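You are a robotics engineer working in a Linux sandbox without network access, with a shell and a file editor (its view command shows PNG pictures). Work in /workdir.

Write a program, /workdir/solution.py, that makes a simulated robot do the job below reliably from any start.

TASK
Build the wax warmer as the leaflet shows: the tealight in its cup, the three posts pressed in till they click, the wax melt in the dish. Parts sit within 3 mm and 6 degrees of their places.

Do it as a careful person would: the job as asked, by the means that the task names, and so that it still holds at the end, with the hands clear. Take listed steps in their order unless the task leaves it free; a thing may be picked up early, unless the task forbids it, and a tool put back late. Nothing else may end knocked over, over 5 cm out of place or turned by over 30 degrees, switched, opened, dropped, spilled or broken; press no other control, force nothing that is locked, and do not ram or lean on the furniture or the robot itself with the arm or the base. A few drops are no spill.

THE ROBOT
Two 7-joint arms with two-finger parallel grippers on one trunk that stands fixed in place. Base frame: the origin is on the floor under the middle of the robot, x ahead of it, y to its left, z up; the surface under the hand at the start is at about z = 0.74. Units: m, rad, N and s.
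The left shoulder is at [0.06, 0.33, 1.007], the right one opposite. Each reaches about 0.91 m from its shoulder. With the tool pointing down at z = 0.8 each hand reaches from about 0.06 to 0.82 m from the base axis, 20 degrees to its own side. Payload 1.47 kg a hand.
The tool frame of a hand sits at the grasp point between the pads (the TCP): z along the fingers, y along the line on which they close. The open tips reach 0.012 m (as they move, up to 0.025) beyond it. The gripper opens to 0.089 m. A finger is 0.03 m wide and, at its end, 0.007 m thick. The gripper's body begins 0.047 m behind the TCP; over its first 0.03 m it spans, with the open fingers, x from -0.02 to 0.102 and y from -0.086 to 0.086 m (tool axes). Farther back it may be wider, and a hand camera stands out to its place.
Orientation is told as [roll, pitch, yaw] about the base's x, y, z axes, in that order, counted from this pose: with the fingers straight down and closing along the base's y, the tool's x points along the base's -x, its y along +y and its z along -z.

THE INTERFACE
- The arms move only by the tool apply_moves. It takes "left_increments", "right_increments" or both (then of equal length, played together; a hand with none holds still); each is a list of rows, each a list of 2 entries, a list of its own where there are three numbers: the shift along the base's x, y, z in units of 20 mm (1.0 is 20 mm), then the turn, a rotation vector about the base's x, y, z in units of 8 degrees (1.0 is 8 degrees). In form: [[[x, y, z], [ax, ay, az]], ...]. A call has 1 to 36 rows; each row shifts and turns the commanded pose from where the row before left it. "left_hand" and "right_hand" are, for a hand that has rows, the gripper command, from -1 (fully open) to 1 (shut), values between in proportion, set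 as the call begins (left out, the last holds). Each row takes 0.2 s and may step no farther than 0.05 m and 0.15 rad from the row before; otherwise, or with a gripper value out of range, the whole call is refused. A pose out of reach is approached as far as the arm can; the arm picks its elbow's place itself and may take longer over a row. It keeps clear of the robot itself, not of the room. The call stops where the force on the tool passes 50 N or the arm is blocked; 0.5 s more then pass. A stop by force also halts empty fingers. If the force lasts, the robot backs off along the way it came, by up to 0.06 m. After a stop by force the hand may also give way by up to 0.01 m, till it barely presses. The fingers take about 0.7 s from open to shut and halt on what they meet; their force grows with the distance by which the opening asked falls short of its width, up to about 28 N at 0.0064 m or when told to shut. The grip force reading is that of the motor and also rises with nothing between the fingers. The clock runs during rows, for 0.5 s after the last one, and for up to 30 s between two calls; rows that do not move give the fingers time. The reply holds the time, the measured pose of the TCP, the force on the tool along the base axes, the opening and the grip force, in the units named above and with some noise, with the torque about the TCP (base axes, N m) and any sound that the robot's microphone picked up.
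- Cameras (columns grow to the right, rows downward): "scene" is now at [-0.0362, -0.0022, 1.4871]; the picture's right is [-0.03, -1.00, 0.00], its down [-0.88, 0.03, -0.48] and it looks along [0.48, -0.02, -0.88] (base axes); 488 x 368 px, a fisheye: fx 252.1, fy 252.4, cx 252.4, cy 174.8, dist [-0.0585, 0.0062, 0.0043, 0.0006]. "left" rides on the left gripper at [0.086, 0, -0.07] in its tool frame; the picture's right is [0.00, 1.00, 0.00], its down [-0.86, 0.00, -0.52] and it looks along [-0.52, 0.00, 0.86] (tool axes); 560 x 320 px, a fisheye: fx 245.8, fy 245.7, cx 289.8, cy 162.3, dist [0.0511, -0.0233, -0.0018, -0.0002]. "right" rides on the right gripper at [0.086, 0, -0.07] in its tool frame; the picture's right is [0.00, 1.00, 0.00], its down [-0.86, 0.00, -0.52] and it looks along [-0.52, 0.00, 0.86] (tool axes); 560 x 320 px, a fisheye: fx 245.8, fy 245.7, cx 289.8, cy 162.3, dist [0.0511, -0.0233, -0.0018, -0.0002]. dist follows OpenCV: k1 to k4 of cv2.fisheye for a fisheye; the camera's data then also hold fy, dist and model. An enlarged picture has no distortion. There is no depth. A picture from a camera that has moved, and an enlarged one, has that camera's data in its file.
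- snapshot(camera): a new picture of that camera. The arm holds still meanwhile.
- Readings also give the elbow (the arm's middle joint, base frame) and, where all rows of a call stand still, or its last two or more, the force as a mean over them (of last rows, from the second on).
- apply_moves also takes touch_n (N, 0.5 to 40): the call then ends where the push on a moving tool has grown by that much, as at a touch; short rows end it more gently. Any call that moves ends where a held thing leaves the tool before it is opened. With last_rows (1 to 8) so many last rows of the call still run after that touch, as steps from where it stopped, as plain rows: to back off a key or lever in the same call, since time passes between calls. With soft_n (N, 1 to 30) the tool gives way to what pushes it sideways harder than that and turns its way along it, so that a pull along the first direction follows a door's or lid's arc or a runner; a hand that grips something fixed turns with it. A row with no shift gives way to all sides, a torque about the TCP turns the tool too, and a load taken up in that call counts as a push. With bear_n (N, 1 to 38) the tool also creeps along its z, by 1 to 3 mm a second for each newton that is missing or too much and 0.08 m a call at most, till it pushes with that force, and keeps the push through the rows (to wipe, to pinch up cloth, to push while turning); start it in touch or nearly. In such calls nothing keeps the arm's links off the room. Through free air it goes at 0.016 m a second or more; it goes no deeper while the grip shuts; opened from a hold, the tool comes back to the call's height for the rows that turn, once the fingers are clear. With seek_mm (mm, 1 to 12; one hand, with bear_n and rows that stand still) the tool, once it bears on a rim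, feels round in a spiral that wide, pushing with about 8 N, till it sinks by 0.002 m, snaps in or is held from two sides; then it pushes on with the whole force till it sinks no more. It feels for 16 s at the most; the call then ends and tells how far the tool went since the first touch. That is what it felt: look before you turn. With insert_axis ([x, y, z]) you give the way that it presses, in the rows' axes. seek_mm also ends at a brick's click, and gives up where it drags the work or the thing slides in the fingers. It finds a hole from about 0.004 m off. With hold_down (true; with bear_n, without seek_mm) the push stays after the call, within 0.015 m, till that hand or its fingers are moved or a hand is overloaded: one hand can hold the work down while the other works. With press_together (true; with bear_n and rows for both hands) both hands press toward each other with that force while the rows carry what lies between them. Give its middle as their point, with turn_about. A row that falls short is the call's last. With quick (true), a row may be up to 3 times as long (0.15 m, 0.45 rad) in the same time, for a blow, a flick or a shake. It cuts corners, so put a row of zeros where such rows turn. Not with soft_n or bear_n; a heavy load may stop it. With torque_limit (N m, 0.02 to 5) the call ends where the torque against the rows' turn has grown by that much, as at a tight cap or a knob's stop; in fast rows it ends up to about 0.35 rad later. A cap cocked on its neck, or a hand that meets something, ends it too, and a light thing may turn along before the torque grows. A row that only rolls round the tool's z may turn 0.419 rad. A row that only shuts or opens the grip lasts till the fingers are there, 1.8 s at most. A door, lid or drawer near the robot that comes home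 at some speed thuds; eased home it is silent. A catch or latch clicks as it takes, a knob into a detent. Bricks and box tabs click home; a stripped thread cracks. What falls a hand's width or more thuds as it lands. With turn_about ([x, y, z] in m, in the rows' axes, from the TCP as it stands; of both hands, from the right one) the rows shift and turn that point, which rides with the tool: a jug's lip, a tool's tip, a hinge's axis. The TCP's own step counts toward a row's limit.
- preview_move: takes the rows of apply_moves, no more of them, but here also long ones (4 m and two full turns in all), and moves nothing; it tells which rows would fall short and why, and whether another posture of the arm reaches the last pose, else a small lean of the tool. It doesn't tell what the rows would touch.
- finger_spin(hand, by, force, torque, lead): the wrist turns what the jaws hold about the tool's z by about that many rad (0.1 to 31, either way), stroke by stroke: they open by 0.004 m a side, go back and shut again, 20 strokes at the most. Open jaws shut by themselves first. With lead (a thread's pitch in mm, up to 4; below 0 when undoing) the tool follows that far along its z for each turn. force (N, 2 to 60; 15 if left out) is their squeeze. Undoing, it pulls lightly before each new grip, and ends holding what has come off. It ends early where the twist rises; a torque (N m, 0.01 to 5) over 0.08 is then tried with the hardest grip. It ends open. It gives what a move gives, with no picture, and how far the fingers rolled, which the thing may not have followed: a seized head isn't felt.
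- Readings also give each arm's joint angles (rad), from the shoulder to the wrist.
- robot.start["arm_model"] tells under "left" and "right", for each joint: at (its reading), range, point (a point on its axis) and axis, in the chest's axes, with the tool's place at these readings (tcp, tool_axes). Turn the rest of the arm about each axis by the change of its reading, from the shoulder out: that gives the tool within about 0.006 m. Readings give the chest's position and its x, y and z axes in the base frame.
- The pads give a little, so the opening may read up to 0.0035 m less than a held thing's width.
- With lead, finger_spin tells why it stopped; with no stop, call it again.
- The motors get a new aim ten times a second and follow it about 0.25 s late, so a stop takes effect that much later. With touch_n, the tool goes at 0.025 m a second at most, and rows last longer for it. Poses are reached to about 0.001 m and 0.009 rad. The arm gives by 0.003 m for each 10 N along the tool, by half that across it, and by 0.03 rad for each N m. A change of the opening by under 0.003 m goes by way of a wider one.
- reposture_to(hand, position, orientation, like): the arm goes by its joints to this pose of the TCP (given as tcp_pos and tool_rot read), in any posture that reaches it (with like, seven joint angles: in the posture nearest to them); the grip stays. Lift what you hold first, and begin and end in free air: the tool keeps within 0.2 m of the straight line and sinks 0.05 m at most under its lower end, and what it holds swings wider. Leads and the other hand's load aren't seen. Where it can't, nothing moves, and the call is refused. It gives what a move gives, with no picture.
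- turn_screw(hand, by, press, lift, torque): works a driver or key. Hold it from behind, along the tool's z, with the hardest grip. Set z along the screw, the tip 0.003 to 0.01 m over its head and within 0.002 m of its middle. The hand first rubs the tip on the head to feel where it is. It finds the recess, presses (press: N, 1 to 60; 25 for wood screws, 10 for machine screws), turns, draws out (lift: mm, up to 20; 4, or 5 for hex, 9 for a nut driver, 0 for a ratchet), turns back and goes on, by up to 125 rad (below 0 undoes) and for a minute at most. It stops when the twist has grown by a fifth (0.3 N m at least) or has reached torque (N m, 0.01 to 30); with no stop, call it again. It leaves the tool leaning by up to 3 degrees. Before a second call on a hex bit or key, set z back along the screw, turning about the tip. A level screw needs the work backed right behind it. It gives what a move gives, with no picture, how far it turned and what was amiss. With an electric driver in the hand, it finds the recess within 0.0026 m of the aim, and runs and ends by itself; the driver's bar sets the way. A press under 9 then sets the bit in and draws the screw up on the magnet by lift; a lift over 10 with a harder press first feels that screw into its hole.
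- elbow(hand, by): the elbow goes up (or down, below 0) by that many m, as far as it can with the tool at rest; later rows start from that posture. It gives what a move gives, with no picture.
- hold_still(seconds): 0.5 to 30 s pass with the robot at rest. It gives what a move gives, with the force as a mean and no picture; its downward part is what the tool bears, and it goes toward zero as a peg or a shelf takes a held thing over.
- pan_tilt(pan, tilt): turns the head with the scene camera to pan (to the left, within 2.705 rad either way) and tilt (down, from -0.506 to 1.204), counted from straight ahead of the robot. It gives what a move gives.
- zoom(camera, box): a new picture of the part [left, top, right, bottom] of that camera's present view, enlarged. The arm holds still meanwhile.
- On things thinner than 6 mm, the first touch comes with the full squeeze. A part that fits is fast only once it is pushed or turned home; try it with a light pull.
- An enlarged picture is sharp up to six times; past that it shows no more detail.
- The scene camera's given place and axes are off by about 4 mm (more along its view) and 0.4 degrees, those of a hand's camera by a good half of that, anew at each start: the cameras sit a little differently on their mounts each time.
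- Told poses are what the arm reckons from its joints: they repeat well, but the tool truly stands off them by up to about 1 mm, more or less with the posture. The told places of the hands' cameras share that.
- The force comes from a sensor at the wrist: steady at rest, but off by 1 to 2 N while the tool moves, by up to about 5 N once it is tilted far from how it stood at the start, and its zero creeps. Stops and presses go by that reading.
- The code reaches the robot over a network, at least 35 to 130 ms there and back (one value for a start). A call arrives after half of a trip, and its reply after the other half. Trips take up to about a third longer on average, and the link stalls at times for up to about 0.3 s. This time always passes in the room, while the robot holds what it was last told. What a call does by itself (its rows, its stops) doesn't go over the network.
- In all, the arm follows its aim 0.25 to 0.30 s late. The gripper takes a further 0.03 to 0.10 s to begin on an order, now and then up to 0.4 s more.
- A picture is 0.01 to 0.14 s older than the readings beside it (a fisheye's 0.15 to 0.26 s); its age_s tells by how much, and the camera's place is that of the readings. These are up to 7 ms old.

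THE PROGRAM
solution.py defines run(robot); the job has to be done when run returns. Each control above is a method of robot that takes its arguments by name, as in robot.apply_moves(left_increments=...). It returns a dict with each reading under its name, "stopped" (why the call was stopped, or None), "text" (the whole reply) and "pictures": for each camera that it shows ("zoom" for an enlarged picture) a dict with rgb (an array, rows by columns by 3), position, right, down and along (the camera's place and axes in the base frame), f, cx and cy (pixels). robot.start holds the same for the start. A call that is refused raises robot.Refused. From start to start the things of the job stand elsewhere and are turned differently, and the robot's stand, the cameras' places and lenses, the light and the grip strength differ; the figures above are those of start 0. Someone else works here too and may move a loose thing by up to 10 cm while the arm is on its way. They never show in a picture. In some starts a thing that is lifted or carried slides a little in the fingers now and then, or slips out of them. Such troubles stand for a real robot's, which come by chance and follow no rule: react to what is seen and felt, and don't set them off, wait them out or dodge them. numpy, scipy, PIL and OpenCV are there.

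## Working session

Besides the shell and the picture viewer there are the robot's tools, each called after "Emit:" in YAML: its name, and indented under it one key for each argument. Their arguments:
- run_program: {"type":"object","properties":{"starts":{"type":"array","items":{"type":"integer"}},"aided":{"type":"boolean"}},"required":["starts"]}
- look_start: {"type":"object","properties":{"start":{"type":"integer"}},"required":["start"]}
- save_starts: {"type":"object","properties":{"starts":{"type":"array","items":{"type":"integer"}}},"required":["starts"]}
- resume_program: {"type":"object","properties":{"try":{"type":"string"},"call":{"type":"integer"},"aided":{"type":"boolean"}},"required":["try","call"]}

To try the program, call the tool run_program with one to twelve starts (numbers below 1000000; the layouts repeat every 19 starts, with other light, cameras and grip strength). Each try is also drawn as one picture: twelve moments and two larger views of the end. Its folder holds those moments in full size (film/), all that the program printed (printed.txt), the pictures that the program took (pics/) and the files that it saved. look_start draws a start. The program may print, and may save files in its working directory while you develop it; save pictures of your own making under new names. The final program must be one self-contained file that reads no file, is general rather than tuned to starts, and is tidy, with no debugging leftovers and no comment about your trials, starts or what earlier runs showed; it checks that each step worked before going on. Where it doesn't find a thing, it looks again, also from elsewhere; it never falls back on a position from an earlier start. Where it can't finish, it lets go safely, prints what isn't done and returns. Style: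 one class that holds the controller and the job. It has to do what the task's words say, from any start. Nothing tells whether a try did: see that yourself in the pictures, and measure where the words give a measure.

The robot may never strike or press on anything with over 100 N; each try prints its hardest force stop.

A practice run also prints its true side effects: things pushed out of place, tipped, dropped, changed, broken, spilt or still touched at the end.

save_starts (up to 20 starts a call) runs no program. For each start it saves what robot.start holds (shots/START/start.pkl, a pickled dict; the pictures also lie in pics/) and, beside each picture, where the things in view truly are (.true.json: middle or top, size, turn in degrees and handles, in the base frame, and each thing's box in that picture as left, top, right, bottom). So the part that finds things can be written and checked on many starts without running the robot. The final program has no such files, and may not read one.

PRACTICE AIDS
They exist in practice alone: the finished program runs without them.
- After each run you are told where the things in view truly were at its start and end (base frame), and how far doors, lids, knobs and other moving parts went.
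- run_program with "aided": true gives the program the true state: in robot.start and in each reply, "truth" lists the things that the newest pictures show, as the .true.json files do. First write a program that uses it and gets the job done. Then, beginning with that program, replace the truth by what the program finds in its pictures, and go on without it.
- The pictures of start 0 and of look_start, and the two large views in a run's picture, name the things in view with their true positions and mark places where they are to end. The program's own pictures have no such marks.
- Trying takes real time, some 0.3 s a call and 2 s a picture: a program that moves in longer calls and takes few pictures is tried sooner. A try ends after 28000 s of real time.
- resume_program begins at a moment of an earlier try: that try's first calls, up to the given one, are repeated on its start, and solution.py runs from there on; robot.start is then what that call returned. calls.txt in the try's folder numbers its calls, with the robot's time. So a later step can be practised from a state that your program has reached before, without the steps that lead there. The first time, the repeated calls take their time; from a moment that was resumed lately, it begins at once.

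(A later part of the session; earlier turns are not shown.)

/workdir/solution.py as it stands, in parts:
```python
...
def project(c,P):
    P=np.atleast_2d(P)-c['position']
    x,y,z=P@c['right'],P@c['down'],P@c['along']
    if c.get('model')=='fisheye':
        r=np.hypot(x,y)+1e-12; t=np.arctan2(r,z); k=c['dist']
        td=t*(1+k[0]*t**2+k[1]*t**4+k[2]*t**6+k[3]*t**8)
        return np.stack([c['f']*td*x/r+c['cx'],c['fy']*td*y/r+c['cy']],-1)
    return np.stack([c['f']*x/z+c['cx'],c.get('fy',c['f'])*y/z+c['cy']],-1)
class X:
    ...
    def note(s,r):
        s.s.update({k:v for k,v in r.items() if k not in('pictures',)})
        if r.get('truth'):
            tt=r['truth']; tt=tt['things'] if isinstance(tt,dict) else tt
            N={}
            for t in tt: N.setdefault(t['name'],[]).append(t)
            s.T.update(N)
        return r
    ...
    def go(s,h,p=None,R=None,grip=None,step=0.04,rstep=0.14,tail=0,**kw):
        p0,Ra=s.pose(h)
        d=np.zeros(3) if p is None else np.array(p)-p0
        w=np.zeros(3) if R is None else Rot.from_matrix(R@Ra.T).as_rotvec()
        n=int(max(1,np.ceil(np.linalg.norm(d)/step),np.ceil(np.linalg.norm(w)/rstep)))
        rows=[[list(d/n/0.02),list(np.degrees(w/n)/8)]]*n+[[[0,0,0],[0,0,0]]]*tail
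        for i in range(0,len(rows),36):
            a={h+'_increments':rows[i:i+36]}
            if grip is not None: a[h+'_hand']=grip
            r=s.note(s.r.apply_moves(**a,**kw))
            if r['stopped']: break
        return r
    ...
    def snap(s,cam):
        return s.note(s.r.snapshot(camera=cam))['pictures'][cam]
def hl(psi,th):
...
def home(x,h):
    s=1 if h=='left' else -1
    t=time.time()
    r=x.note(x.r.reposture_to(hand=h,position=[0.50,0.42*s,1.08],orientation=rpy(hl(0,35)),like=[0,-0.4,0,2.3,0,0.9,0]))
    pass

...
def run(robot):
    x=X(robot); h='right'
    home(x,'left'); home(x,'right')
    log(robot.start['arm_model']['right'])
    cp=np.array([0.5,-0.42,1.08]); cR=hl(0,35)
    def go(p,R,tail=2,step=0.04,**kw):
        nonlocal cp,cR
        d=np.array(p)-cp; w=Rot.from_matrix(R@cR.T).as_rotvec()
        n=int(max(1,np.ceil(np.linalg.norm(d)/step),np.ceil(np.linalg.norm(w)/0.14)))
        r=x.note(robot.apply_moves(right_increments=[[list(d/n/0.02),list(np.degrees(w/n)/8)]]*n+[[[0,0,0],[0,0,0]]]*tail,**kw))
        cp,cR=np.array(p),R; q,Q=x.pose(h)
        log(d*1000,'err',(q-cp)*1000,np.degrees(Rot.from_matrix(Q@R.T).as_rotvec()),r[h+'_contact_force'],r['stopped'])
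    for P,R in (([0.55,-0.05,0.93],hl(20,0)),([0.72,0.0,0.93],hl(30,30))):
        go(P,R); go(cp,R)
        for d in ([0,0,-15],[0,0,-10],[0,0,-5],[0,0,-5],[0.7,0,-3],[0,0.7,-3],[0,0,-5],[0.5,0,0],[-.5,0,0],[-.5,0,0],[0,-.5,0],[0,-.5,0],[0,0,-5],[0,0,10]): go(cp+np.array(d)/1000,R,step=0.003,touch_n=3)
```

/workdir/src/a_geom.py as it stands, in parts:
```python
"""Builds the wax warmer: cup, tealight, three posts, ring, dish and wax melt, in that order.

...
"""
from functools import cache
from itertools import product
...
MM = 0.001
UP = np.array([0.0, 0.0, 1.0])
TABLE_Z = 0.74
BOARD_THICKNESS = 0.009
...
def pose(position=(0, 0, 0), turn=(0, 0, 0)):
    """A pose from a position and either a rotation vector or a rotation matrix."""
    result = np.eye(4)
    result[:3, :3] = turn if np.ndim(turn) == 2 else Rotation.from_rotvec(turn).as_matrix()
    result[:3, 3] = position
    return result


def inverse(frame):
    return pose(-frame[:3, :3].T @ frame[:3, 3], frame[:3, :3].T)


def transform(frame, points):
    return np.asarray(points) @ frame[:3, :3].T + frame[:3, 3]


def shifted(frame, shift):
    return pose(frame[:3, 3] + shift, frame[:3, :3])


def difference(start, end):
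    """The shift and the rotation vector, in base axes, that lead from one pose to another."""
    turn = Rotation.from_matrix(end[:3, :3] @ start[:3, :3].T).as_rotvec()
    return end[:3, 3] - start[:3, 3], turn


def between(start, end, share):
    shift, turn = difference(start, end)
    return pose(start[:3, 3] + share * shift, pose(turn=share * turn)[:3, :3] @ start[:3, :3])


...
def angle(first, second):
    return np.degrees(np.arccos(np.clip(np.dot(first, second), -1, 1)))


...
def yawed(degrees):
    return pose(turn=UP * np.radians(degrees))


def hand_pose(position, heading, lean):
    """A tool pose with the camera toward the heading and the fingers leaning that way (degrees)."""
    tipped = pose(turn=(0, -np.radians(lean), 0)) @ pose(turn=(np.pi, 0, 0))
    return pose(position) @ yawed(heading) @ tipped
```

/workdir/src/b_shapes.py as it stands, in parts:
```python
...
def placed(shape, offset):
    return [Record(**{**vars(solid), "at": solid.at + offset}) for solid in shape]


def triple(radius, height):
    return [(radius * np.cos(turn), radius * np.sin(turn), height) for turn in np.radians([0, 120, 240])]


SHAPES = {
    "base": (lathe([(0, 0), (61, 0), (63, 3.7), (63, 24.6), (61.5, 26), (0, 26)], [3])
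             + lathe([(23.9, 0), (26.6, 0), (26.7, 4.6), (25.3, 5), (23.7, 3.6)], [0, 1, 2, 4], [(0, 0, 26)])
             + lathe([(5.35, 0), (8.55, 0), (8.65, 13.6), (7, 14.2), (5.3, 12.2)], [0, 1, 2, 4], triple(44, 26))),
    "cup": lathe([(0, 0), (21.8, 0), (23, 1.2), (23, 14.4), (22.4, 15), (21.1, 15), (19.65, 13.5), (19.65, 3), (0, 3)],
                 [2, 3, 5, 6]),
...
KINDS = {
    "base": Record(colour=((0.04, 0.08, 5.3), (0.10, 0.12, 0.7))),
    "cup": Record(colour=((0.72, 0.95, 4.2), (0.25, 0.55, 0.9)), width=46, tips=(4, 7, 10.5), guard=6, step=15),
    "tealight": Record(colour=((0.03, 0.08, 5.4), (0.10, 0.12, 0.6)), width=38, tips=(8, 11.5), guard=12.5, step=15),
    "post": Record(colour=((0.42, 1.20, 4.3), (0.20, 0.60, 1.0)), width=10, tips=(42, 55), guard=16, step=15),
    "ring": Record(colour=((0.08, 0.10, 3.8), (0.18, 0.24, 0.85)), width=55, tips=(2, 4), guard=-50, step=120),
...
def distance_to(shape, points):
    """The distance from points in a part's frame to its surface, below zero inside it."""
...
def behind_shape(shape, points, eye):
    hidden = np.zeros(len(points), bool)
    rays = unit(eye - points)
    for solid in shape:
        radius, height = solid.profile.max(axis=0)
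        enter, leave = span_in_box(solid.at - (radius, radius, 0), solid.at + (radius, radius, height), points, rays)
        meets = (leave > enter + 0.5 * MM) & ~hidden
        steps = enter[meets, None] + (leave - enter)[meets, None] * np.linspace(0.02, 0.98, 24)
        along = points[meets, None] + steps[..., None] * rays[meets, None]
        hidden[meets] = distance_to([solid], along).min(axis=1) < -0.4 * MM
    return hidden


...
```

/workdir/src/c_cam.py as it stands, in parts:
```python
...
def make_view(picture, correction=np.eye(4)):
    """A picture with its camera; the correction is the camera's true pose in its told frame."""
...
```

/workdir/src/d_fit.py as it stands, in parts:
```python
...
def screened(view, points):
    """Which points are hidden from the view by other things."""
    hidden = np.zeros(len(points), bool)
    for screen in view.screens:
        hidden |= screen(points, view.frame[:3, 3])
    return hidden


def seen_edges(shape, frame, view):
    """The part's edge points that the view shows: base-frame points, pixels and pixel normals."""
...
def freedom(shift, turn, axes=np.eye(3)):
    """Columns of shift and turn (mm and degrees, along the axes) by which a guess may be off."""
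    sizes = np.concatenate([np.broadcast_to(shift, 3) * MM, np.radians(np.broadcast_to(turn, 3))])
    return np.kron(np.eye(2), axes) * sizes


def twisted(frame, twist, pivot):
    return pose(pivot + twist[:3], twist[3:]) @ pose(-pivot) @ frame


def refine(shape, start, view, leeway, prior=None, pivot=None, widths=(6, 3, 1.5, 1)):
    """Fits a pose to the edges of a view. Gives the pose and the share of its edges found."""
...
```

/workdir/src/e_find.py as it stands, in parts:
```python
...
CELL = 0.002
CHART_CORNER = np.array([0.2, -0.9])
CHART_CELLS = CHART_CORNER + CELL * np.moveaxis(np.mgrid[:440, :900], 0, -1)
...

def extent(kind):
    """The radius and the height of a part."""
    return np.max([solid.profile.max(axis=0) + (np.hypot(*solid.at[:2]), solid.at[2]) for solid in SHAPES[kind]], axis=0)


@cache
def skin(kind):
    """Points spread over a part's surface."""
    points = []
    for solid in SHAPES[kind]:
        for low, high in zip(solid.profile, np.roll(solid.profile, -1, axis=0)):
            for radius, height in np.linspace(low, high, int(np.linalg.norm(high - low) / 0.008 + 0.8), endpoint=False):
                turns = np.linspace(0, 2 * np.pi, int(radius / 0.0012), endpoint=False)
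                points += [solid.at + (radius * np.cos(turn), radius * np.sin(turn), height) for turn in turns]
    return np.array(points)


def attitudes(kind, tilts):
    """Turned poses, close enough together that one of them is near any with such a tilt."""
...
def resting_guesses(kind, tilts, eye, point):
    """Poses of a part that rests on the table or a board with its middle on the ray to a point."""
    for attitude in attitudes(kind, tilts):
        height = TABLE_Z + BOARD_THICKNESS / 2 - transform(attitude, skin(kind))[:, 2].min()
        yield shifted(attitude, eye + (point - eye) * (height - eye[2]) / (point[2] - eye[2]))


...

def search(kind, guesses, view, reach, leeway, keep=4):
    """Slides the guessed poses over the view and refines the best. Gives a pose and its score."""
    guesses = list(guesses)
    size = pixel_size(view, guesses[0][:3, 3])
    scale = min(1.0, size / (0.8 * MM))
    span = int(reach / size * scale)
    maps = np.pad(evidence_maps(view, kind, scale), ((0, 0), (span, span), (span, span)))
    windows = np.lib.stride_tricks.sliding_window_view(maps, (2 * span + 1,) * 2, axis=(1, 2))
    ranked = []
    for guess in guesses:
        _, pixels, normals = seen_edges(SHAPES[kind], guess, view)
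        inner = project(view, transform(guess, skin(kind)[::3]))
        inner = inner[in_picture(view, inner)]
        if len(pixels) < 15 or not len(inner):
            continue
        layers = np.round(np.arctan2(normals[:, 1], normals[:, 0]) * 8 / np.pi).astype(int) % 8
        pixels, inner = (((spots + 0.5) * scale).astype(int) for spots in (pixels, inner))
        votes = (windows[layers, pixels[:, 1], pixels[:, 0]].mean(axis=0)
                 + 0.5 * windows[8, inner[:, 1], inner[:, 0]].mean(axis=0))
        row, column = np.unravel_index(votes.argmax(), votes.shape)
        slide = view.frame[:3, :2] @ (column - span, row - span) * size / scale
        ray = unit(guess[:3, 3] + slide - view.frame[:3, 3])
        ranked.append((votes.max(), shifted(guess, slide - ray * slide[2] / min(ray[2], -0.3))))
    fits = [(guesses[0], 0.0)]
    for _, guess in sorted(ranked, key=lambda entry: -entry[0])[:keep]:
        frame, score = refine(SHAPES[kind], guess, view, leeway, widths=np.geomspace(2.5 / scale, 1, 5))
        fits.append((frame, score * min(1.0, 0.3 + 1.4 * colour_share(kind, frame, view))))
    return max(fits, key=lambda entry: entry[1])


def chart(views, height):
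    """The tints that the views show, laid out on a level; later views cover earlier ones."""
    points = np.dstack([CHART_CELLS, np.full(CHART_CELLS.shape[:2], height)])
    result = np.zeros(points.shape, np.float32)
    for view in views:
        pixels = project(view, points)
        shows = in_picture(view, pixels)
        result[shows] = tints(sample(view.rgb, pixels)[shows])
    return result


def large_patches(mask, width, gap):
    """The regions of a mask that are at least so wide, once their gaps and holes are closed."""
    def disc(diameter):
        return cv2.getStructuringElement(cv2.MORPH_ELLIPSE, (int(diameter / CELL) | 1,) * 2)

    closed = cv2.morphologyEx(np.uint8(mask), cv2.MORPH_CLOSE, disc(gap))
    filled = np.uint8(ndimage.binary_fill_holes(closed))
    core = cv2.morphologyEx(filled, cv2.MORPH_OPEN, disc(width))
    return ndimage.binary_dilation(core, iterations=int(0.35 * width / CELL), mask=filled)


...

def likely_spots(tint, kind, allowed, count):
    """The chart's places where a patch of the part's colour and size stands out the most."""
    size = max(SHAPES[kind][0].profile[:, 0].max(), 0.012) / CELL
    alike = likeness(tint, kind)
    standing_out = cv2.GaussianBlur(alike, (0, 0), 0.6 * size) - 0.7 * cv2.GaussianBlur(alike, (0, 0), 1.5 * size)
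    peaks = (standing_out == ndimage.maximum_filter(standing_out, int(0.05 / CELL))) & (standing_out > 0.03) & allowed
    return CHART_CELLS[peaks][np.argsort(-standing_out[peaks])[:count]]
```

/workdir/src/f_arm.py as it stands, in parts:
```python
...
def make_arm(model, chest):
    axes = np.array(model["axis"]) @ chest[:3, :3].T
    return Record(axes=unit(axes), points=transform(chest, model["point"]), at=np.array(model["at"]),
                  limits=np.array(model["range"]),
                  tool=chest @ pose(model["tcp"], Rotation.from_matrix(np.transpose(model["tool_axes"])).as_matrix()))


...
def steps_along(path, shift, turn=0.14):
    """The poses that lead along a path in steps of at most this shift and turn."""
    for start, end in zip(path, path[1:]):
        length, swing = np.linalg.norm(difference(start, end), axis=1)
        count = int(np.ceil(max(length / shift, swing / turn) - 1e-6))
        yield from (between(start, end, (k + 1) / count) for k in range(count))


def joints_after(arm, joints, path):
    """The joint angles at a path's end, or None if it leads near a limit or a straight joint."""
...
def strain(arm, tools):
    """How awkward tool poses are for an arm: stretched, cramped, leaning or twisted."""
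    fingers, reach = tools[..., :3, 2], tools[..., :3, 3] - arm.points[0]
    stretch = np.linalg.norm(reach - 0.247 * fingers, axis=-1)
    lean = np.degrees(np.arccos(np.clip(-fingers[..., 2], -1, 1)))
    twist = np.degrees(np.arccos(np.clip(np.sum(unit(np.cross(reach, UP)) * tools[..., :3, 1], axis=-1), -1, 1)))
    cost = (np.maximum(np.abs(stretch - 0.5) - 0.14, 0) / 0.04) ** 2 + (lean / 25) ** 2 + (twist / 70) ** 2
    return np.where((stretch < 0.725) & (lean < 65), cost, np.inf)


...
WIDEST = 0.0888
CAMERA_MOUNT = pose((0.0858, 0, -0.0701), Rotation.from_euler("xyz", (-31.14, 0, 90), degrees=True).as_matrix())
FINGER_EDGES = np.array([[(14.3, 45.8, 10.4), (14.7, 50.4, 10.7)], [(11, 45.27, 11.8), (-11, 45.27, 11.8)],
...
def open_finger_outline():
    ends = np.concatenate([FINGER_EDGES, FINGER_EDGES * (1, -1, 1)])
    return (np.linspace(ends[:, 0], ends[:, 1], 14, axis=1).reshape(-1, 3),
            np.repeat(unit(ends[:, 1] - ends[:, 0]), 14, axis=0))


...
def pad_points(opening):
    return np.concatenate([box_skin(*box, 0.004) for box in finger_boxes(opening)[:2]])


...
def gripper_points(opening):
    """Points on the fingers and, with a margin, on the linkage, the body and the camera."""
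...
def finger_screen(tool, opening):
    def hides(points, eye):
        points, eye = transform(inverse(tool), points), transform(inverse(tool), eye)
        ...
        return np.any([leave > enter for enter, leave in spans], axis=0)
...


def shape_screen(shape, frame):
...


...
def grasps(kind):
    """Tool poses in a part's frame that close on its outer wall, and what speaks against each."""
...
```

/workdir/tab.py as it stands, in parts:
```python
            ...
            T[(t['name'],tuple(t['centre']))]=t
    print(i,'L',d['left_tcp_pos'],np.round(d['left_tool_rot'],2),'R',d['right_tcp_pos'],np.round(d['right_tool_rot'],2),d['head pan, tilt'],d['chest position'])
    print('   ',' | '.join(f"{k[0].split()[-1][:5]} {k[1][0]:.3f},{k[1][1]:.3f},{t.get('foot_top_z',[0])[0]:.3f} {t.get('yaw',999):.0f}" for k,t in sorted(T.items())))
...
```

```bash
cd /workdir && sed -i 's/pose((0.0858, 0, -0.0701)/pose((0.0855, 0, -0.0701)/' src/f_arm.py && python - <<'E'
p='/workdir/src/f_arm.py'; s=open(p).read()
s=s.replace("""    stretch = np.linalg.norm(reach - 0.247 * fingers, axis=-1)
""","""    wrist = reach - 0.247 * fingers
    stretch, across = np.linalg.norm(wrist, axis=-1), np.abs(wrist[..., 1])
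""")
s=s.replace("return np.where((stretch < 0.725) & (lean < 65), cost, np.inf)","return np.where((stretch < 0.725) & (across < 0.55) & (lean < 65), cost + (across / 0.45) ** 2, np.inf)")
s=s.replace("stretched, cramped, leaning or twisted","stretched, cramped, leaning, twisted or across the body")
s+='''

def look_poses(arm, target, distance):
    """Tool poses, the easiest first, whose camera sees the target at a slant and clear of the fingers."""
    reach = target - arm.points[0]
    tools = []
    for turn, (lean, slant) in product(range(-120, 121, 30), ((0, -28), (45, 26), (55, 42))):
        heading = np.degrees(np.arctan2(reach[1], reach[0])) + turn
        tool = hand_pose(target - distance * hand_pose(target, heading, slant)[:3, 2], heading, lean)
        tools.append(tool @ pose(-CAMERA_MOUNT[:3, 3]))
    return sorted(tools, key=lambda tool: float(strain(arm, tool)))
'''
open(p,'w').write(s)
p='/workdir/src/e_find.py'; s=open(p).read()
a=s.index('def large_patches'); b=s.index('def likely_spots')
s=s[:a]+'''def large_patches(mask, width):
    """A mask with its gaps and holes closed, and what is left of that where it is at least so wide."""
    def disc(diameter):
        return cv2.getStructuringElement(cv2.MORPH_ELLIPSE, (int(diameter / CELL) | 1,) * 2)

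    filled = np.uint8(ndimage.binary_fill_holes(cv2.morphologyEx(np.uint8(mask), cv2.MORPH_CLOSE, disc(0.006))))
    return filled, cv2.morphologyEx(filled, cv2.MORPH_OPEN, disc(width))


def relief(tint):
    """How high the fixtures on the table may stand: cork boards, cloth, and white card or basket."""
    smooth = cv2.GaussianBlur(tint, (0, 0), 1.5)
    redder = (smooth - np.median(smooth[60:300, 250:650], axis=(0, 1))) @ (1, 0.5, -0.1)
    boards = large_patches((redder > 0.085) & (redder < 0.25), 0.08)[1]
    for contour in cv2.findContours(boards, cv2.RETR_EXTERNAL, cv2.CHAIN_APPROX_SIMPLE)[0]:
        cv2.fillConvexPoly(boards, np.int32(np.round(cv2.boxPoints(cv2.minAreaRect(contour)))), 1)
    heights = BOARD_THICKNESS * cv2.erode(boards, None)
    white = (tint[..., 1] < 0.22) & (np.abs(tint[..., 0] - 0.04) < 0.12) & (tint[..., 2] > 4.3)
    for mask, tallest in ((tint[..., 0] < -0.15, 0.045), (white, 0.27)):
        filled, core = large_patches(mask, 0.16)
        inside = CELL * ndimage.distance_transform_edt(ndimage.binary_dilation(core, iterations=28, mask=filled))
        heights = np.maximum(heights, np.minimum(0.02 + 2.2 * inside, tallest) * (inside > 0))
    return TABLE_Z + heights


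'''+s[b:]
open(p,'w').write(s)
E
cat > src/g_job.py <<'E'


# ---------------------------------------------------------------------------- the controller and the job

HANDS = {"left": 1, "right": -1}
ORDER = ("cup", "tealight", "post", "post", "post", "ring", "dish", "melt")
SEATS = {"cup": [(0, 0, 26)], "tealight": [(0, 0, 29.4)], "post": triple(44, 26.3), "ring": [(0, 0, 104.3)],
         "dish": [(0, 0, 107.3)], "melt": [(0, 0, 118.3)]}
TILTS = {"base": (0,), "post": (0, 90), "ring": (0, 14)}
DISC_TILTS = (0, 12, 24, 90, 180)
FOUND = 0.33
APPROACH = 0.025
TRIES = 7


class Setback(Exception):
    """A step didn't work out; the message says how."""


class WaxWarmerJob:
    def __init__(self, robot):
        self.robot = robot
        self.readings = dict(robot.start)
        chest = pose(robot.start["chest position"], np.transpose(robot.start["chest axes"]))
        self.arms = {hand: make_arm(robot.start["arm_model"][hand], chest) for hand in HANDS}
        self.aim = {hand: self.tool(hand) for hand in HANDS}
        self.bias = {hand: np.zeros(3) for hand in HANDS}
        self.corrections = {camera: np.eye(4) for camera in ("scene", *HANDS)}
        self.parked = set()
        self.sounds = ""
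        self.relief = np.full(CHART_CELLS.shape[:2], TABLE_Z)
        self.base, *self.parts = (Record(kind=kind, frame=None, seat=None, decoys=[], failed=[])
                                  for kind in ("base", *ORDER))
        self.holders = []

    # ------------------------------------------------------------------------ moving

    def call(self, control, **arguments):
        try:
            reply = getattr(self.robot, control)(**arguments)
        except self.robot.Refused as refusal:
            raise Setback(f"{control} was refused: {refusal}") from refusal
        self.readings.update(reply)
        self.sounds += str(reply.get("heard") or "")
        return reply

    def tool(self, hand):
        turn = Rotation.from_euler("xyz", self.readings[f"{hand}_tool_rot"]).as_matrix() @ np.diag([-1, 1, -1])
        return pose(self.readings[f"{hand}_tcp_pos"], turn)

    def opening(self, hand):
        return self.readings[f"{hand}_grip_width"]

    def can_follow(self, hand, path):
        joints = np.array(self.readings[f"{hand}_joint angles"])
        return joints_after(self.arms[hand], joints, [self.aim[hand], *path]) is not None

    def move(self, hand, path, step=0.04, opening=None, touch=None):
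        """Leads the tool along a path. Tells whether it got there without touching anything."""
        poses = [self.aim[hand], *steps_along([self.aim[hand]] + [shifted(goal, -self.bias[hand]) for goal in path], step)]
        poses += [poses[-1]] * (2 if path else 5)
        options = {} if touch is None else {"touch_n": touch}
        if opening is not None:
            options[f"{hand}_hand"] = float(np.clip(1 - 2 * opening / WIDEST, -1, 1))
        for first in range(0, len(poses) - 1, 36):
            leg = poses[first:first + 37]
            rows = [[(shift / 0.02).tolist(), (np.degrees(turn) / 8).tolist()] for shift, turn in map(difference, leg, leg[1:])]
            stopped = self.call("apply_moves", **{f"{hand}_increments": rows}, **options)["stopped"]
            if stopped:
                self.aim[hand] = self.tool(hand)
                if touch is None or "left the tool" in stopped:
                    raise Setback(stopped)
                return False
            self.aim[hand] = leg[-1]
        miss = np.linalg.norm(difference(self.aim[hand], self.tool(hand))[0])
        if miss > 0.005 and touch is None:
            self.aim[hand] = self.tool(hand)
            raise Setback(f"the {hand} hand fell short")
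        if miss < 0.002:
            self.aim[hand] = between(self.aim[hand], self.tool(hand), 0.25)
        return True

    def travel(self, hand, goal, opening):
        body = gripper_points(max(opening, round(self.opening(hand), 2)))
        self.move(hand, self.route(self.aim[hand], goal, body), opening=opening)

    def park(self, hand):
        """Brings the arm to a known posture beside the work, out of the scene camera's way."""
        if hand in self.parked:
            return
        goal = hand_pose((0.5, 0.42 * HANDS[hand], 1.08), 0, 35)
        self.bias[hand] = np.zeros(3)
        rise = 1.0 - self.aim[hand][2, 3]
        with suppress(Setback):
            if rise > 0:
                self.move(hand, [shifted(self.aim[hand], UP * min(rise, 0.14)), goal])
        orientation = Rotation.from_matrix(goal[:3, :3] @ np.diag([-1, 1, -1])).as_euler("xyz")
        self.call("reposture_to", hand=hand, position=goal[:3, 3].tolist(), orientation=orientation.tolist(),
                  like=[0, -0.4, 0, 2.3, 0, 0.9, 0])
        self.aim[hand] = self.tool(hand)
        self.parked.add(hand)

    def work_with(self, hand):
        for other in HANDS.keys() - {hand}:
            self.park(other)
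        self.parked.discard(hand)

    # ------------------------------------------------------------------------ what stands where

    def assembly(self):
        """The shape of the base with the parts that are seated on it."""
        return sum((placed(SHAPES[part.kind], part.seat) for part in self.parts if part.seat is not None), SHAPES["base"])

    def obstacles(self, ignoring=None):
        things = [(SHAPES["holder"], frame) for frame in self.holders]
        for part in (self.base, *self.parts):
            if part is not ignoring and part.frame is not None and part.seat is None:
                things.append((self.assembly() if part is self.base else SHAPES[part.kind], part.frame))
        return things

    def floor(self, points):
        cells = np.clip((points[..., :2] - CHART_CORNER) / CELL + 0.5, 0, np.array(self.relief.shape) - 1).astype(int)
        return self.relief[cells[..., 0], cells[..., 1]]

    def is_clear(self, points, ignoring, margin, floor_margin):
        if np.any(points[:, 2] < np.maximum(self.floor(points) + floor_margin, TABLE_Z + 0.5 * MM)):
            return False
        for shape, frame in self.obstacles(ignoring):
            near = points[np.sum((points - frame[:3, 3]) ** 2, axis=1) < 0.16 ** 2]
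            if len(near) and distance_to(shape, transform(inverse(frame), near)).min() < margin:
                return False
        return True

    def route(self, start, goal, body, ignoring=None):
        """A straight path for a body of points that arches over whatever stands in its way."""
        line = [start, *steps_along([start, goal], 0.025)]
        lifts = [next((lift for lift in np.arange(0, 0.25, 0.01)
                       if self.is_clear(transform(tool, body) + lift * UP, ignoring, 0.018, 0.012)), 0.25) for tool in line]
        lifts = ndimage.maximum_filter1d(lifts, 3)
        lifts = np.minimum(np.maximum.accumulate(lifts), np.maximum.accumulate(lifts[::-1])[::-1])
        return [shifted(tool, lift * UP) for tool, lift in zip(line, lifts)] + [goal]

    # ------------------------------------------------------------------------ looking

    def zoom(self, camera, frame, middle, radius):
        """An enlarged view of the ball round a point, from a camera that stands at that frame."""
        whole = make_view(self.robot.start["pictures"][camera])
        whole.frame = frame @ self.corrections[camera]
        size = np.array(whole.rgb.shape[1::-1])
        half = min(whole.focal[0] * np.arctan2(radius, np.linalg.norm(middle - frame[:3, 3])), size.min() / 2 - 1)
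        centre = np.clip(project(whole, middle), half, size - half)
        reply = self.call("zoom", camera=camera, box=np.concatenate([centre - half, centre + half]).tolist())
        return make_view(reply["pictures"]["zoom"], self.corrections[camera])

    def hand_view(self, hand, middle, radius):
        """Also notes how far the tool, judged by its camera's place, stands off its reading."""
        view = self.zoom(hand, self.tool(hand) @ CAMERA_MOUNT, middle, radius)
        view.tool = view.frame @ inverse(CAMERA_MOUNT @ self.corrections[hand])
        view.screens = [finger_screen(view.tool, self.opening(hand))]
        self.bias[hand] = difference(self.tool(hand), view.tool)[0]
        return view

    def seen_past(self, view, part):
        """The view with everything but the part marked as standing in the way."""
        screens = view.screens + [shape_screen(*thing) for thing in self.obstacles(part)]
        return Record(**{**vars(view), "screens": screens})

    def calibrate_hand_camera(self, hand):
        """Finds how the camera truly sits from where it sees the open fingers."""
        self.move(hand, [], opening=WIDEST)
        for _ in range(3):
            view = make_view(self.call("zoom", camera=hand, box=[150, 140, 430, 320])["pictures"]["zoom"])
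            tool = view.frame @ inverse(CAMERA_MOUNT)
            seen, score = refine(open_finger_outline(), tool, view, freedom(3, 0.25), pivot=view.frame[:3, 3],
                                 widths=(24, 16, 8, 4, 2, 1.5, 1, 1))
            self.note("calibrate", hand, score)  # DEBUG
            if score > 0.6:
                self.corrections[hand] = inverse(view.frame) @ tool @ inverse(seen) @ view.frame
                return

    def scene_views(self):
        for hand in HANDS:
            self.park(hand)
        picture = self.call("snapshot", camera="scene")["pictures"]["scene"]
        tiles = [self.zoom("scene", make_view(picture).frame, np.array([0.56, side, TABLE_Z]), 0.29)
                 for side in (0.35, -0.35, 0.0)]
        return [make_view(picture, self.corrections["scene"]), *tiles]

    def spot(self, part, views, tint):
        """Looks for a part all over the views. Notes its rough pose and tells whether it was found."""
        allowed = (self.relief < TABLE_Z + 0.1) & (np.abs(CHART_CELLS - (0.6, 0)) < (0.36, 0.62)).all(axis=-1)
        taken = [transform(other.frame, middle_of(other.kind)) for other in self.parts
                 if other is not part and other.frame is not None] + part.decoys
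        best, best_score = None, FOUND
        for spot in likely_spots(tint, part.kind, allowed, 14 if part.kind == "post" else 6):
            point = np.append(spot, TABLE_Z + 0.005)
            view = min((view for view in views if view.dist is None),
                       key=lambda view: np.linalg.norm(project(view, point) - len(view.rgb) / 2))
            guesses = resting_guesses(part.kind, TILTS.get(part.kind, DISC_TILTS), view.frame[:3, 3], point)
            frame, score = search(part.kind, guesses, view, 0.055 if part.kind == "post" else 0.025, loose_leeway(part.kind))
            middle = transform(frame, middle_of(part.kind))
            if score > best_score and all(np.linalg.norm(middle - other) > 0.025 for other in taken):
                best, best_score = self.rested(part.kind, frame, view, [self.floor(middle)], 0.02), score
            if best_score > 0.5:
                break
        part.frame = part.frame if best is None else best
        self.note("spot", part.kind, best_score, part=part)  # DEBUG
        return best is not None

    def rested(self, kind, frame, view, levels, tolerance):
        """The pose slid along the line of sight onto the nearest of the levels, if one is near."""
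        lowest = transform(frame, skin(kind))[:, 2].min()
        levels = [TABLE_Z] if 12 < angle(frame[:3, 2], UP) < 45 else levels
        rise = min((level - lowest for level in levels), key=abs)
        ray = transform(frame, middle_of(kind)) - view.frame[:3, 3]
        return shifted(frame, ray * rise / ray[2]) if abs(rise) < tolerance else frame

    def go_look(self, hands, target, distance, part):
        """Brings one of the hands to where its camera has a free view of the target."""
        for hand, further in product(hands, (0, 0.06)):
            for tool in look_poses(self.arms[hand], target, distance + further):
                view = self.seen_past(Record(frame=tool @ CAMERA_MOUNT, screens=[]), part)
                if (screened(view, target + np.array(triple(15, 10)) * MM).sum() <= (1 if further else 0)
                        and self.is_clear(transform(tool, gripper_points(WIDEST)), None, 0.02, 0.03)
                        and self.can_follow(hand, [tool])):
                    self.work_with(hand)
                    self.travel(hand, tool, WIDEST)
                    return hand
        raise Setback(f"no hand gets a view of the {part.kind}")

    def nearest_hands(self, *points):
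        return sorted(HANDS, key=lambda hand: sum(np.linalg.norm(point - self.arms[hand].points[0]) ** 6 for point in points))

    def inspect(self, part, hands):
        """Measures a part's pose from close by. Gives the hand that looked, or None if it isn't there."""
        middle = transform(part.frame, middle_of(part.kind))
        hand = self.go_look(hands, middle, 0.22 if part is self.base else 0.2, part)
        size = np.hypot(*extent(part.kind) / (1, 2))
        view = self.seen_past(self.hand_view(hand, middle, size + 0.03), part)
        guesses = [part.frame, *resting_guesses(part.kind, TILTS.get(part.kind, DISC_TILTS), view.frame[:3, 3], middle)]
        frame, score = search(part.kind, guesses, view, 0.03, loose_leeway(part.kind))
        self.note("inspect", hand, part.kind, score, part=Record(kind=part.kind, frame=frame), view=view)  # DEBUG
        if score < FOUND:
            part.decoys = part.decoys[-1:] + [middle]
            return None
        part.frame = self.rested(part.kind, frame, view, [TABLE_Z, TABLE_Z + BOARD_THICKNESS], 0.0045)
        return hand

    def find(self, part):
        """Looks for a part from the head and, failing that, with the hands. Gives the hand that saw it."""
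        def confirmed():
            return self.inspect(part, self.nearest_hands(part.frame[:3, 3], self.base.frame[:3, 3]))

        for _ in range(3):
            if not self.survey(part):
                break
            if hand := confirmed():
                return hand
        places = [np.array([ahead, side, TABLE_Z]) for ahead, side in product((0.7, 0.45), (0, -0.22, 0.22, -0.44, 0.44))]
        if part.frame is not None:
            last = np.append(part.frame[:2, 3], TABLE_Z)
            places = [last] + sorted(places, key=lambda place: np.linalg.norm(place - last))
        part.decoys = []
        for place in places:
            with suppress(Setback):
                view = self.hand_view(self.go_look(self.nearest_hands(place), place, 0.3, part), place, 0.2)
                if self.spot(part, [view], chart([view])) and (hand := confirmed()):
                    return hand
        raise Setback(f"the {part.kind} is nowhere to be seen")

    def survey(self, wanted):
        """Checks from the head what has moved. Tells whether the wanted part is in view."""
        views = self.scene_views()
        tint = chart(views)
        self.relief = relief(tint)
        lost = [part for part in (self.base, *self.parts) if part.seat is None and not self.still_there(part, views)]
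        return all([self.spot(part, views, tint) or part is not wanted for part in lost])

    def still_there(self, part, views):
        if part.frame is None or any(np.linalg.norm(decoy - part.frame[:3, 3]) < 0.05 for decoy in part.decoys):
            return False
        view = min(views[1:], key=lambda view: np.linalg.norm(project(view, part.frame[:3, 3]) - len(view.rgb) / 2))
        return search(part.kind, [part.frame], self.seen_past(view, part), 0.008, freedom(2, 2))[1] > FOUND

    def measure_base(self, hand, part):
        """Renews the base's pose from where the hand is now."""
        top = max([26 * MM] + [other.seat[2] for other in self.parts if other.seat is not None])
        view = self.seen_past(self.hand_view(hand, transform(self.base.frame, UP * (top + 26 * MM) / 2), 0.085), self.base)
        frame, score = search("base", [self.base.frame], view, 0.012, freedom((3, 3, 1), (0.15, 0.15, 3)), self.assembly())
        self.note("base", score, part=Record(kind="base", frame=frame), view=view, shape=self.assembly())  # DEBUG
        if score < FOUND:
            raise Setback("the base isn't where it was")
        self.base.frame = frame

    def measure_grasp(self, hand, part, grasp):
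        """Where the tool is in the held part's frame, as the part may have slid in the fingers."""
        middle = transform(self.tool(hand) @ inverse(grasp), middle_of(part.kind))
        view = self.hand_view(hand, middle, np.hypot(*extent(part.kind) / (1, 2)) + 0.02)
        expected, axes = view.tool @ inverse(grasp), view.tool[:3, :3]
        pivot = transform(view.tool, UP * 0.012)
        frame, score = search(part.kind, [expected], view, 0.002, freedom((0.7, 0.5, 0.7), 0.7, axes))
        guesses = [twisted(expected, np.append(-UP * sunk, axes[:, 1] * swing), pivot)
                   for sunk, swing in product((-0.004, 0, 0.004, 0.009), np.radians(np.arange(-28, 29, 7)))]
        slid, slid_score = search(part.kind, guesses, view, 0.008, freedom((4, 1, 4), (2, 6, 3), axes))
        self.note("held", score, slid_score, np.round(difference(expected, frame)[0] / MM, 1), np.round(np.degrees(difference(expected, frame)[1]), 1), np.round(difference(expected, slid)[0] / MM, 1), np.round(np.degrees(difference(expected, slid)[1]), 1), part=Record(kind=part.kind, frame=slid), view=view)  # DEBUG
        part.frame = slid if slid_score > max(score + 0.04, FOUND) else frame
        self.note("held", part=part)  # DEBUG
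        return inverse(part.frame) @ view.tool

    # ------------------------------------------------------------------------ planning

    def placements(self, kind, goal, grasp):
        """The tool poses that put a part down at a goal, raised where the fingers must stay higher."""
        fingertips = transform(grasp, pad_points(KINDS[kind].width * MM))[:, 2].min()
        gap = max(0.0, KINDS[kind].guard * MM - fingertips) if goal.seat is not None else 0.0
        frame = goal.frame if goal.seat is None else self.base.frame @ pose(goal.seat + gap * UP)
        return frame @ turns_of(KINDS[kind].step) @ grasp, gap

    def fits(self, part, tool, play, strict):
        """Whether the gripper has room to close and open there."""
        width = KINDS[part.kind].width * MM
        points = np.concatenate([pad_points(width), gripper_points(width + play)])
        return self.is_clear(transform(tool, points), part, *((2.5 * MM, 0.5 * MM) if strict else (0.0, -4 * MM)))

    def plan(self, part, goals, hands):
        """The easiest hand, grasp, goal and placement by which the part gets to one of the goals."""
        poses, costs = grasps(part.kind)
        picks = part.frame @ poses
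        for failed in part.failed:
            costs = costs + 4.0 * (np.abs(picks[:, :3, 1] @ failed[:3, 1]) > 0.93)
        for goal, strict, hand in product(goals, (True, False), hands):
            efforts = costs + strain(self.arms[hand], picks)
            usable = [k for k in np.flatnonzero(np.isfinite(efforts)) if self.fits(part, picks[k], 0.011, strict)]
            if not usable:
                continue
            places = np.array([self.placements(part.kind, goal, poses[k])[0] for k in usable])
            efforts = efforts[usable, None] + strain(self.arms[hand], places)
            verdicts, followed = {}, 0
            for row, column in zip(*np.unravel_index(np.argsort(efforts, axis=None), efforts.shape)):
                if np.isinf(efforts[row, column]) or followed > 150:
                    break
                pick, place = picks[usable[row]], places[row, column]
                key = tuple(np.round(place, 4).flat)
                if key not in verdicts:
                    verdicts[key] = self.fits(part, place, 0.006, strict) and self.can_follow(hand, [shifted(place, 0.05 * UP), place])
                if verdicts[key]:
                    followed += 1
                    if self.can_follow(hand, [shifted(pick, 0.05 * UP), pick, shifted(place, 0.05 * UP), place]):
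                        self.note("plan", hand, strict, followed, round(efforts[row, column], 1), "lean", round(angle(-pick[:3, 2], UP)), round(angle(-place[:3, 2], UP)), "cost", costs[usable[row]])  # DEBUG
                        return Record(hand=hand, grasp=poses[usable[row]], goal=goal, place=place)
        return None

    def seats_for(self, part):
        """The free seats for a part on the base, those farthest from the robot first."""
        seats = [seat for seat in np.array(SEATS[part.kind]) * MM
                 if not any(np.array_equal(seat, other.seat) for other in self.parts)]
        return [Record(seat=seat) for seat in sorted(seats, key=lambda seat: -transform(self.base.frame, seat)[0])]

    def free_places(self, part):
        """Goals on the bare table, within easy reach of both hands, to put a part down for a new grip."""
        radius, height = extent(part.kind)
        lying = part.kind == "post" or part.frame[2, 2] < -0.5
        goals = []
        for ahead, side in product((0.42, 0.5, 0.58), (0, -0.08, 0.08, -0.16, 0.16)):
            spot = np.array([ahead, side, TABLE_Z])
            if self.is_clear(spot + skin("base") + 0.003 * UP, part, 0.02, 0.0):
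                for attitude in list(attitudes(part.kind, [90]))[::4] if lying else [yawed(0), yawed(60)]:
                    goals.append(Record(seat=None, frame=shifted(attitude, spot - UP * transform(attitude, skin(part.kind))[:, 2].min())))
        return goals[:12]

    # ------------------------------------------------------------------------ handling a part

    def pick_up(self, hand, part, grasp):
        width = KINDS[part.kind].width * MM
        away = APPROACH * (part.frame[:3, 2] if part.frame[2, 2] > 0.7 else UP)
        self.travel(hand, shifted(part.frame @ grasp, away), width + 0.011)
        middle = transform(part.frame, middle_of(part.kind))
        view = self.seen_past(self.hand_view(hand, middle, np.hypot(*extent(part.kind) / (1, 2)) + 0.015), part)
        frame, score = search(part.kind, [part.frame], view, 0.004, freedom((1, 1, 0.3), 0.7))
        self.note("check", score, part=Record(kind=part.kind, frame=frame), view=view)  # DEBUG
        if score < FOUND:
            raise Setback(f"the {part.kind} has moved")
        part.frame = frame
        part.failed.append(frame @ grasp)
        if not self.move(hand, [shifted(frame @ grasp, 0.8 * away), frame @ grasp], step=0.004, touch=5):
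            raise Setback(f"the fingers met something beside the {part.kind}")
        self.move(hand, [], opening=0.0)
        self.note("grip", self.opening(hand), self.readings[f"{hand}_grip_force"], np.round(difference(frame @ grasp, shifted(self.tool(hand), self.bias[hand]))[0] / MM, 1))  # DEBUG
        self.check_hold(hand, part)
        part.failed.pop()
        self.move(hand, [shifted(frame @ grasp, away)], step=0.008)

    def holds(self, hand, part):
        return self.readings[f"{hand}_grip_force"] > 5 and abs(self.opening(hand) + MM - KINDS[part.kind].width * MM) < 0.004

    def check_hold(self, hand, part):
        if not self.holds(hand, part):
            raise Setback(f"the {part.kind} isn't between the fingers")

    def carry(self, hand, part, grasp, place):
        """Takes the held part low over the table, and up and over its goal at the end."""
        body = np.concatenate([gripper_points(KINDS[part.kind].width * MM), transform(inverse(grasp), skin(part.kind))])
        level = shifted(place, UP * (self.aim[hand][2, 3] - place[2, 3]))
        self.move(hand, self.route(self.aim[hand], level, body, part)[:-1] + [shifted(place, APPROACH * UP)], step=0.025)
        self.check_hold(hand, part)

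    def line_up(self, hand, part, plan):
        """Looks at the held part and at its goal till the one is right above the other."""
        for _ in range(4):
            plan.grasp = self.measure_grasp(hand, part, plan.grasp)
            if plan.goal.seat is not None:
                self.measure_base(hand, part)
            places, gap = self.placements(part.kind, plan.goal, plan.grasp)
            places = sorted(places, key=lambda place: np.linalg.norm(difference(plan.place, place)[1]))
            place = next((place for place in places
                          if self.fits(part, place, 0.006, False) and self.can_follow(hand, [place])), None)
            if place is None:
                raise Setback(f"the {part.kind} can't be put in as it is held")
            shift, turn = np.linalg.norm(difference(plan.place, place), axis=1)
            plan.place = place
            if shift < 0.005 and turn < 0.07:
                return gap
            self.carry(hand, part, plan.grasp, place)
        raise Setback(f"the {part.kind} keeps shifting")

    def put_down(self, hand, part, plan):
        """Lowers the held part onto its goal by feel; a post is pressed till it clicks."""
        self.carry(hand, part, plan.grasp, plan.place)
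        clicks = part.kind == "post" and plan.goal.seat is not None
        for attempt in range(4):
            gap = self.line_up(hand, part, plan)
            self.sounds = ""
            self.move(hand, [shifted(plan.place, 0.018 * UP)], step=0.004)
            beyond = 0.0 if gap > MM else 0.006 if clicks else 0.002
            free = self.move(hand, [shifted(plan.place, -beyond * UP)], step=0.002, touch=7 + 2 * attempt if clicks else 4)
            short = self.tool(hand)[2, 3] + self.bias[hand][2] - plan.place[2, 3]
            self.note("down", free, "gap", round(gap / MM, 1), "short", round(short / MM, 1), self.sounds, self.readings[f"{hand}_contact_force"])  # DEBUG
            if "snap" in self.sounds or "click" in self.sounds or (short < 0.0025 and not clicks):
                break
            if not self.move(hand, [shifted(plan.place, APPROACH * UP)], step=0.002, touch=4) and short < 0.0025:
                break
        else:
            raise Setback(f"the {part.kind} doesn't go in")
        self.let_go(hand)

    def let_go(self, hand):
        self.move(hand, [], opening=self.opening(hand) + 0.0065)
        self.move(hand, [shifted(self.aim[hand], self.bias[hand] + 0.055 * UP)], step=0.012)

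    def check_seated(self, hand, part, seat):
        """Looks whether the part sits at its seat."""
        part.frame = self.base.frame @ pose(seat)
        middle = transform(part.frame, middle_of(part.kind))
        hand = self.go_look([hand, *HANDS], middle, 0.2, part)
        self.measure_base(hand, part)
        expected = self.base.frame @ pose(seat)
        view = self.seen_past(self.hand_view(hand, middle, np.hypot(*extent(part.kind) / (1, 2)) + 0.02), part)
        frame, score = search(part.kind, [expected], view, 0.006, freedom((3, 3, 1), 3))
        shift, tilt = frame[:3, 3] - expected[:3, 3], angle(frame[:3, 2], expected[:3, 2])
        self.note("seated", score, np.round(shift / MM, 1), round(tilt, 1), part=Record(kind=part.kind, frame=frame), view=view)  # DEBUG
        if score < FOUND or np.linalg.norm(shift) > 0.0028 or tilt > 5:
            raise Setback(f"the {part.kind} doesn't sit right")
        part.seat = seat

    def install(self, part):
        """One go at bringing a part to its seat, or to where it can be gripped better."""
        hand = self.find(part)
        hands = sorted(HANDS, key=lambda other: other != hand)
        plan = self.plan(part, self.seats_for(part), hands) or self.plan(part, self.free_places(part), hands)
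        if plan is None:
            raise Setback(f"the {part.kind} can't be gripped where it is")
        self.work_with(plan.hand)
        try:
            self.pick_up(plan.hand, part, plan.grasp)
            self.put_down(plan.hand, part, plan)
        except Setback:
            self.put_aside(plan.hand, part, plan.grasp)
            raise
        if plan.goal.seat is not None:
            self.check_seated(plan.hand, part, plan.goal.seat)

    def put_aside(self, hand, part, grasp):
        """Frees the hand after a setback."""
        self.let_go(hand)

    # ------------------------------------------------------------------------ the whole job

    def get_ready(self):
        for hand in HANDS:
            self.park(hand)
            self.calibrate_hand_camera(hand)
        self.call("pan_tilt", pan=0, tilt=0.85)
        views = self.scene_views()
        self.relief = relief(chart(views))
        if self.spot(self.base, views, chart(views)):
            rough = self.base.frame
            if self.inspect(self.base, self.nearest_hands(rough[:3, 3])):
                self.corrections["scene"] = pose(difference(rough, self.base.frame)[0] @ views[0].frame[:3, :3])
        self.survey(self.base)
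        self.holders = [part.frame for part in self.parts if part.kind == "post" and part.frame is not None]

    def build(self):
        self.get_ready()
        for part in self.parts:
            for _ in range(TRIES):
                try:
                    self.install(part)
                except Setback as setback:
                    print(f"Setback: {setback}")
                    self.note("SETBACK", setback)  # DEBUG
                if part.seat is not None:
                    break
            else:
                break
        missing = [part.kind for part in self.parts if part.seat is None]
        print(f"Not done: {', '.join(missing)} not in place." if missing else "The wax warmer is built.")
        for hand in HANDS:
            self.park(hand)


def run(robot):
    WaxWarmerJob(robot).build()
E
python - <<'E'
p='/workdir/src/e_find.py'; s=open(p).read()
s=s.replace('''@cache
def skin''','''def middle_of(kind):
    return UP * extent(kind)[1] / 2


def loose_leeway(kind):
    return freedom((6, 6, 3), {"base": (0.3, 0.3, 5), "post": 3}.get(kind, 8))


@cache
def turns_of(step):
    return np.array([yawed(turn) for turn in range(0, 360, step)])


@cache
def skin''')
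s=s.replace('def extent','@cache\ndef extent')
s=s.replace("def search(kind, guesses, view, reach, leeway, keep=4):","def search(kind, guesses, view, reach, leeway, shape=None):")
s=s.replace("    guesses = list(guesses)\n","    guesses, shape = list(guesses), shape or SHAPES[kind]\n").replace("seen_edges(SHAPES[kind], guess","seen_edges(shape, guess").replace("refine(SHAPES[kind], guess","refine(shape, guess").replace("[:keep]","[:4]")
s=s.replace("def chart(views, height):","def chart(views):").replace("np.full(CHART_CELLS.shape[:2], height)","np.full(CHART_CELLS.shape[:2], TABLE_Z + BOARD_THICKNESS / 2)").replace("laid out on a level","laid out on the table")
open(p,'w').write(s)
p='/workdir/src/b_shapes.py'; s=open(p).read()
s=s.replace("""        meets = (leave > enter + 0.5 * MM) & ~hidden
""","""        meets = (leave > enter + 0.5 * MM) & ~hidden
        if not meets.any():
            continue
""")
open(p,'w').write(s)
E
sed -i 's/^from functools import cache/from contextlib import suppress\nfrom functools import cache/' src/a_geom.py
cat > debug_tail.py <<'E'


# ---- DEBUG
import time as _time, traceback as _tb
_NAMES={'warmer base':'base','amber candle cup':'cup','white tealight':'tealight','three-armed ring':'ring','melt dish':'dish','flower wax melt':'melt','brass post':'post'}
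_L=open('log.txt','w'); _T0=_time.time(); _N=[0,0]
np.set_printoptions(precision=3,suppress=True,linewidth=200)
def _note(self,*a,part=None,view=None,shape=None):
    a=[round(x,2) if isinstance(x,float) and abs(x)>0.1 else x for x in a]
    if part is not None and part.frame is not None:
        f=part.frame; c=transform(f,middle_of(part.kind))
        T=[t for t in (self.readings.get('truth') or []) if _NAMES.get(t['name'])==part.kind]
        if T:
            t=min(T,key=lambda t:np.linalg.norm(c-t['centre']))
            if part.kind=='ring': c=min((transform(f@yawed(y),(0.011,0,0.005)) for y in(0,120,240)),key=lambda p:np.linalg.norm(p-t['centre']))
            a+=['| err',np.round((c-t['centre'])*1000,1),'tilt',round(angle(f[:3,2],UP),1),t['tilt']]
            per={'base':120,'ring':120,'melt':45}.get(part.kind)
            if per: a+=['yaw',round((np.degrees(np.arctan2(f[1,0],f[0,0]))-t['yaw']-90+per/2)%per-per/2,1)]
        else: a+=['| at',c,round(angle(f[:3,2],UP),1)]
        if view is not None:
            im=np.clip(view.rgb,0,255).astype(np.uint8)
            for p in seen_edges(shape or SHAPES[part.kind],f,view)[1]: cv2.circle(im,tuple(int(v) for v in np.round(p*16)),16,(0,255,0),-1,cv2.LINE_AA,4)
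            _N[0]+=1; cv2.imwrite(f'v{_N[0]:03d}_{a[0]}.jpg',im[...,::-1]); a.append(f'v{_N[0]:03d}')
    print(f'{_time.time()-_T0:.0f}s c{_N[1]}',*a,file=_L,flush=True)
WaxWarmerJob.note=_note
_call=WaxWarmerJob.call
def _c(self,control,**k):
    _N[1]+=1
    r=_call(self,control,**k)
    if r.get('heard'): self.note('heard',r['heard'])
    return r
WaxWarmerJob.call=_c
E
cat > make.sh <<'E'
#!/bin/bash
cd /workdir
if [ "$1" = final ]; then cat src/*.py | grep -v '# DEBUG$' > solution.py; else cat src/*.py debug_tail.py $1 > solution.py; fi
python -c "import ast;ast.parse(open('solution.py').read())"; wc -l solution.py
E
chmod +x make.sh; ./make.sh
```

```text
1195 solution.py
```

Emit:
run_program:
  starts: [17]
  aided: true

```text
start 17: the program ran to its end; ended at 110 s after 75 calls; force stops 0; side effects: none; picture: runs/016_start17/film.png
truly, at the start (base frame, m): warmer base middle [0.497, 0.019, 0.76], turned 9.0 degrees; amber candle cup middle [0.556, -0.23, 0.756], turned 118.0 degrees; white tealight middle [0.385, -0.124, 0.752], turned 158.0 degrees; three-armed ring middle [0.666, -0.024, 0.745], turned -4.0 degrees; melt dish middle [0.66, -0.327, 0.761], turned 138.0 degrees; flower wax melt middle [0.6, -0.11, 0.749], turned -130.0 degrees; brass post middle [0.637, 0.265, 0.794], turned 90.0 degrees; brass post middle [0.637, 0.205, 0.794], turned 90.0 degrees; brass post middle [0.637, 0.145, 0.794], turned 90.0 degrees; dish board middle [0.584, -0.247, 0.744], turned -96.0 degrees; post board middle [0.575, 0.205, 0.754], turned -90.0 degrees; teal t-shirt middle [0.573, 0.534, 0.79], its own corners (two of the hem, then the upper outer ends) [[0.672, 0.491, 0.746], [0.64, 0.51, 0.745], [0.67, 0.574, 0.775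], [0.67, 0.559, 0.748]], the middle of its top edge [0.514, 0.556, 0.822], 12% lying open
truly, at the end (base frame, m): warmer base middle [0.497, 0.019, 0.76], turned 9.0 degrees; amber candle cup middle [0.556, -0.23, 0.756], turned 118.0 degrees; white tealight middle [0.385, -0.124, 0.752], turned 158.0 degrees; three-armed ring middle [0.666, -0.024, 0.745], turned -4.0 degrees; melt dish middle [0.66, -0.327, 0.761], turned 138.0 degrees; flower wax melt middle [0.6, -0.11, 0.749], turned -130.0 degrees; brass post middle [0.637, 0.265, 0.794], turned 90.0 degrees; brass post middle [0.637, 0.205, 0.794], turned 90.0 degrees; brass post middle [0.637, 0.145, 0.794], turned 90.0 degrees; teal t-shirt middle [0.573, 0.534, 0.79], its own corners (two of the hem, then the upper outer ends) [[0.672, 0.491, 0.746], [0.64, 0.51, 0.745], [0.67, 0.574, 0.775], [0.67, 0.559, 0.748]], the middle of its top edge [0.514, 0.556, 0.822], 12% lying open; washing basket middle [0.57, 0.54, 0.782], turned -90.0 degrees; folded teal t-shirt middle [0.629, -0.579, 0.769], turned -89.0 degrees; dish board middle [0.584, -0.247, 0.744], turned -96.0 degrees; folded teal t-shirt middle [0.646, -0.574, 0.749], turned -91.0 degrees; post board middle [0.575, 0.205, 0.754], turned -90.0 degrees
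Setback: the cup can't be gripped where it is
Setback: the cup can't be gripped where it is
Setback: the cup can't be gripped where it is
Setback: the cup can't be gripped where it is
Setback: the cup can't be gripped where it is
Setback: the cup can't be gripped where it is
Setback: the cup can't be gripped where it is
Not done: cup, tealight, post, post, post, ring, dish, melt not in place.
```

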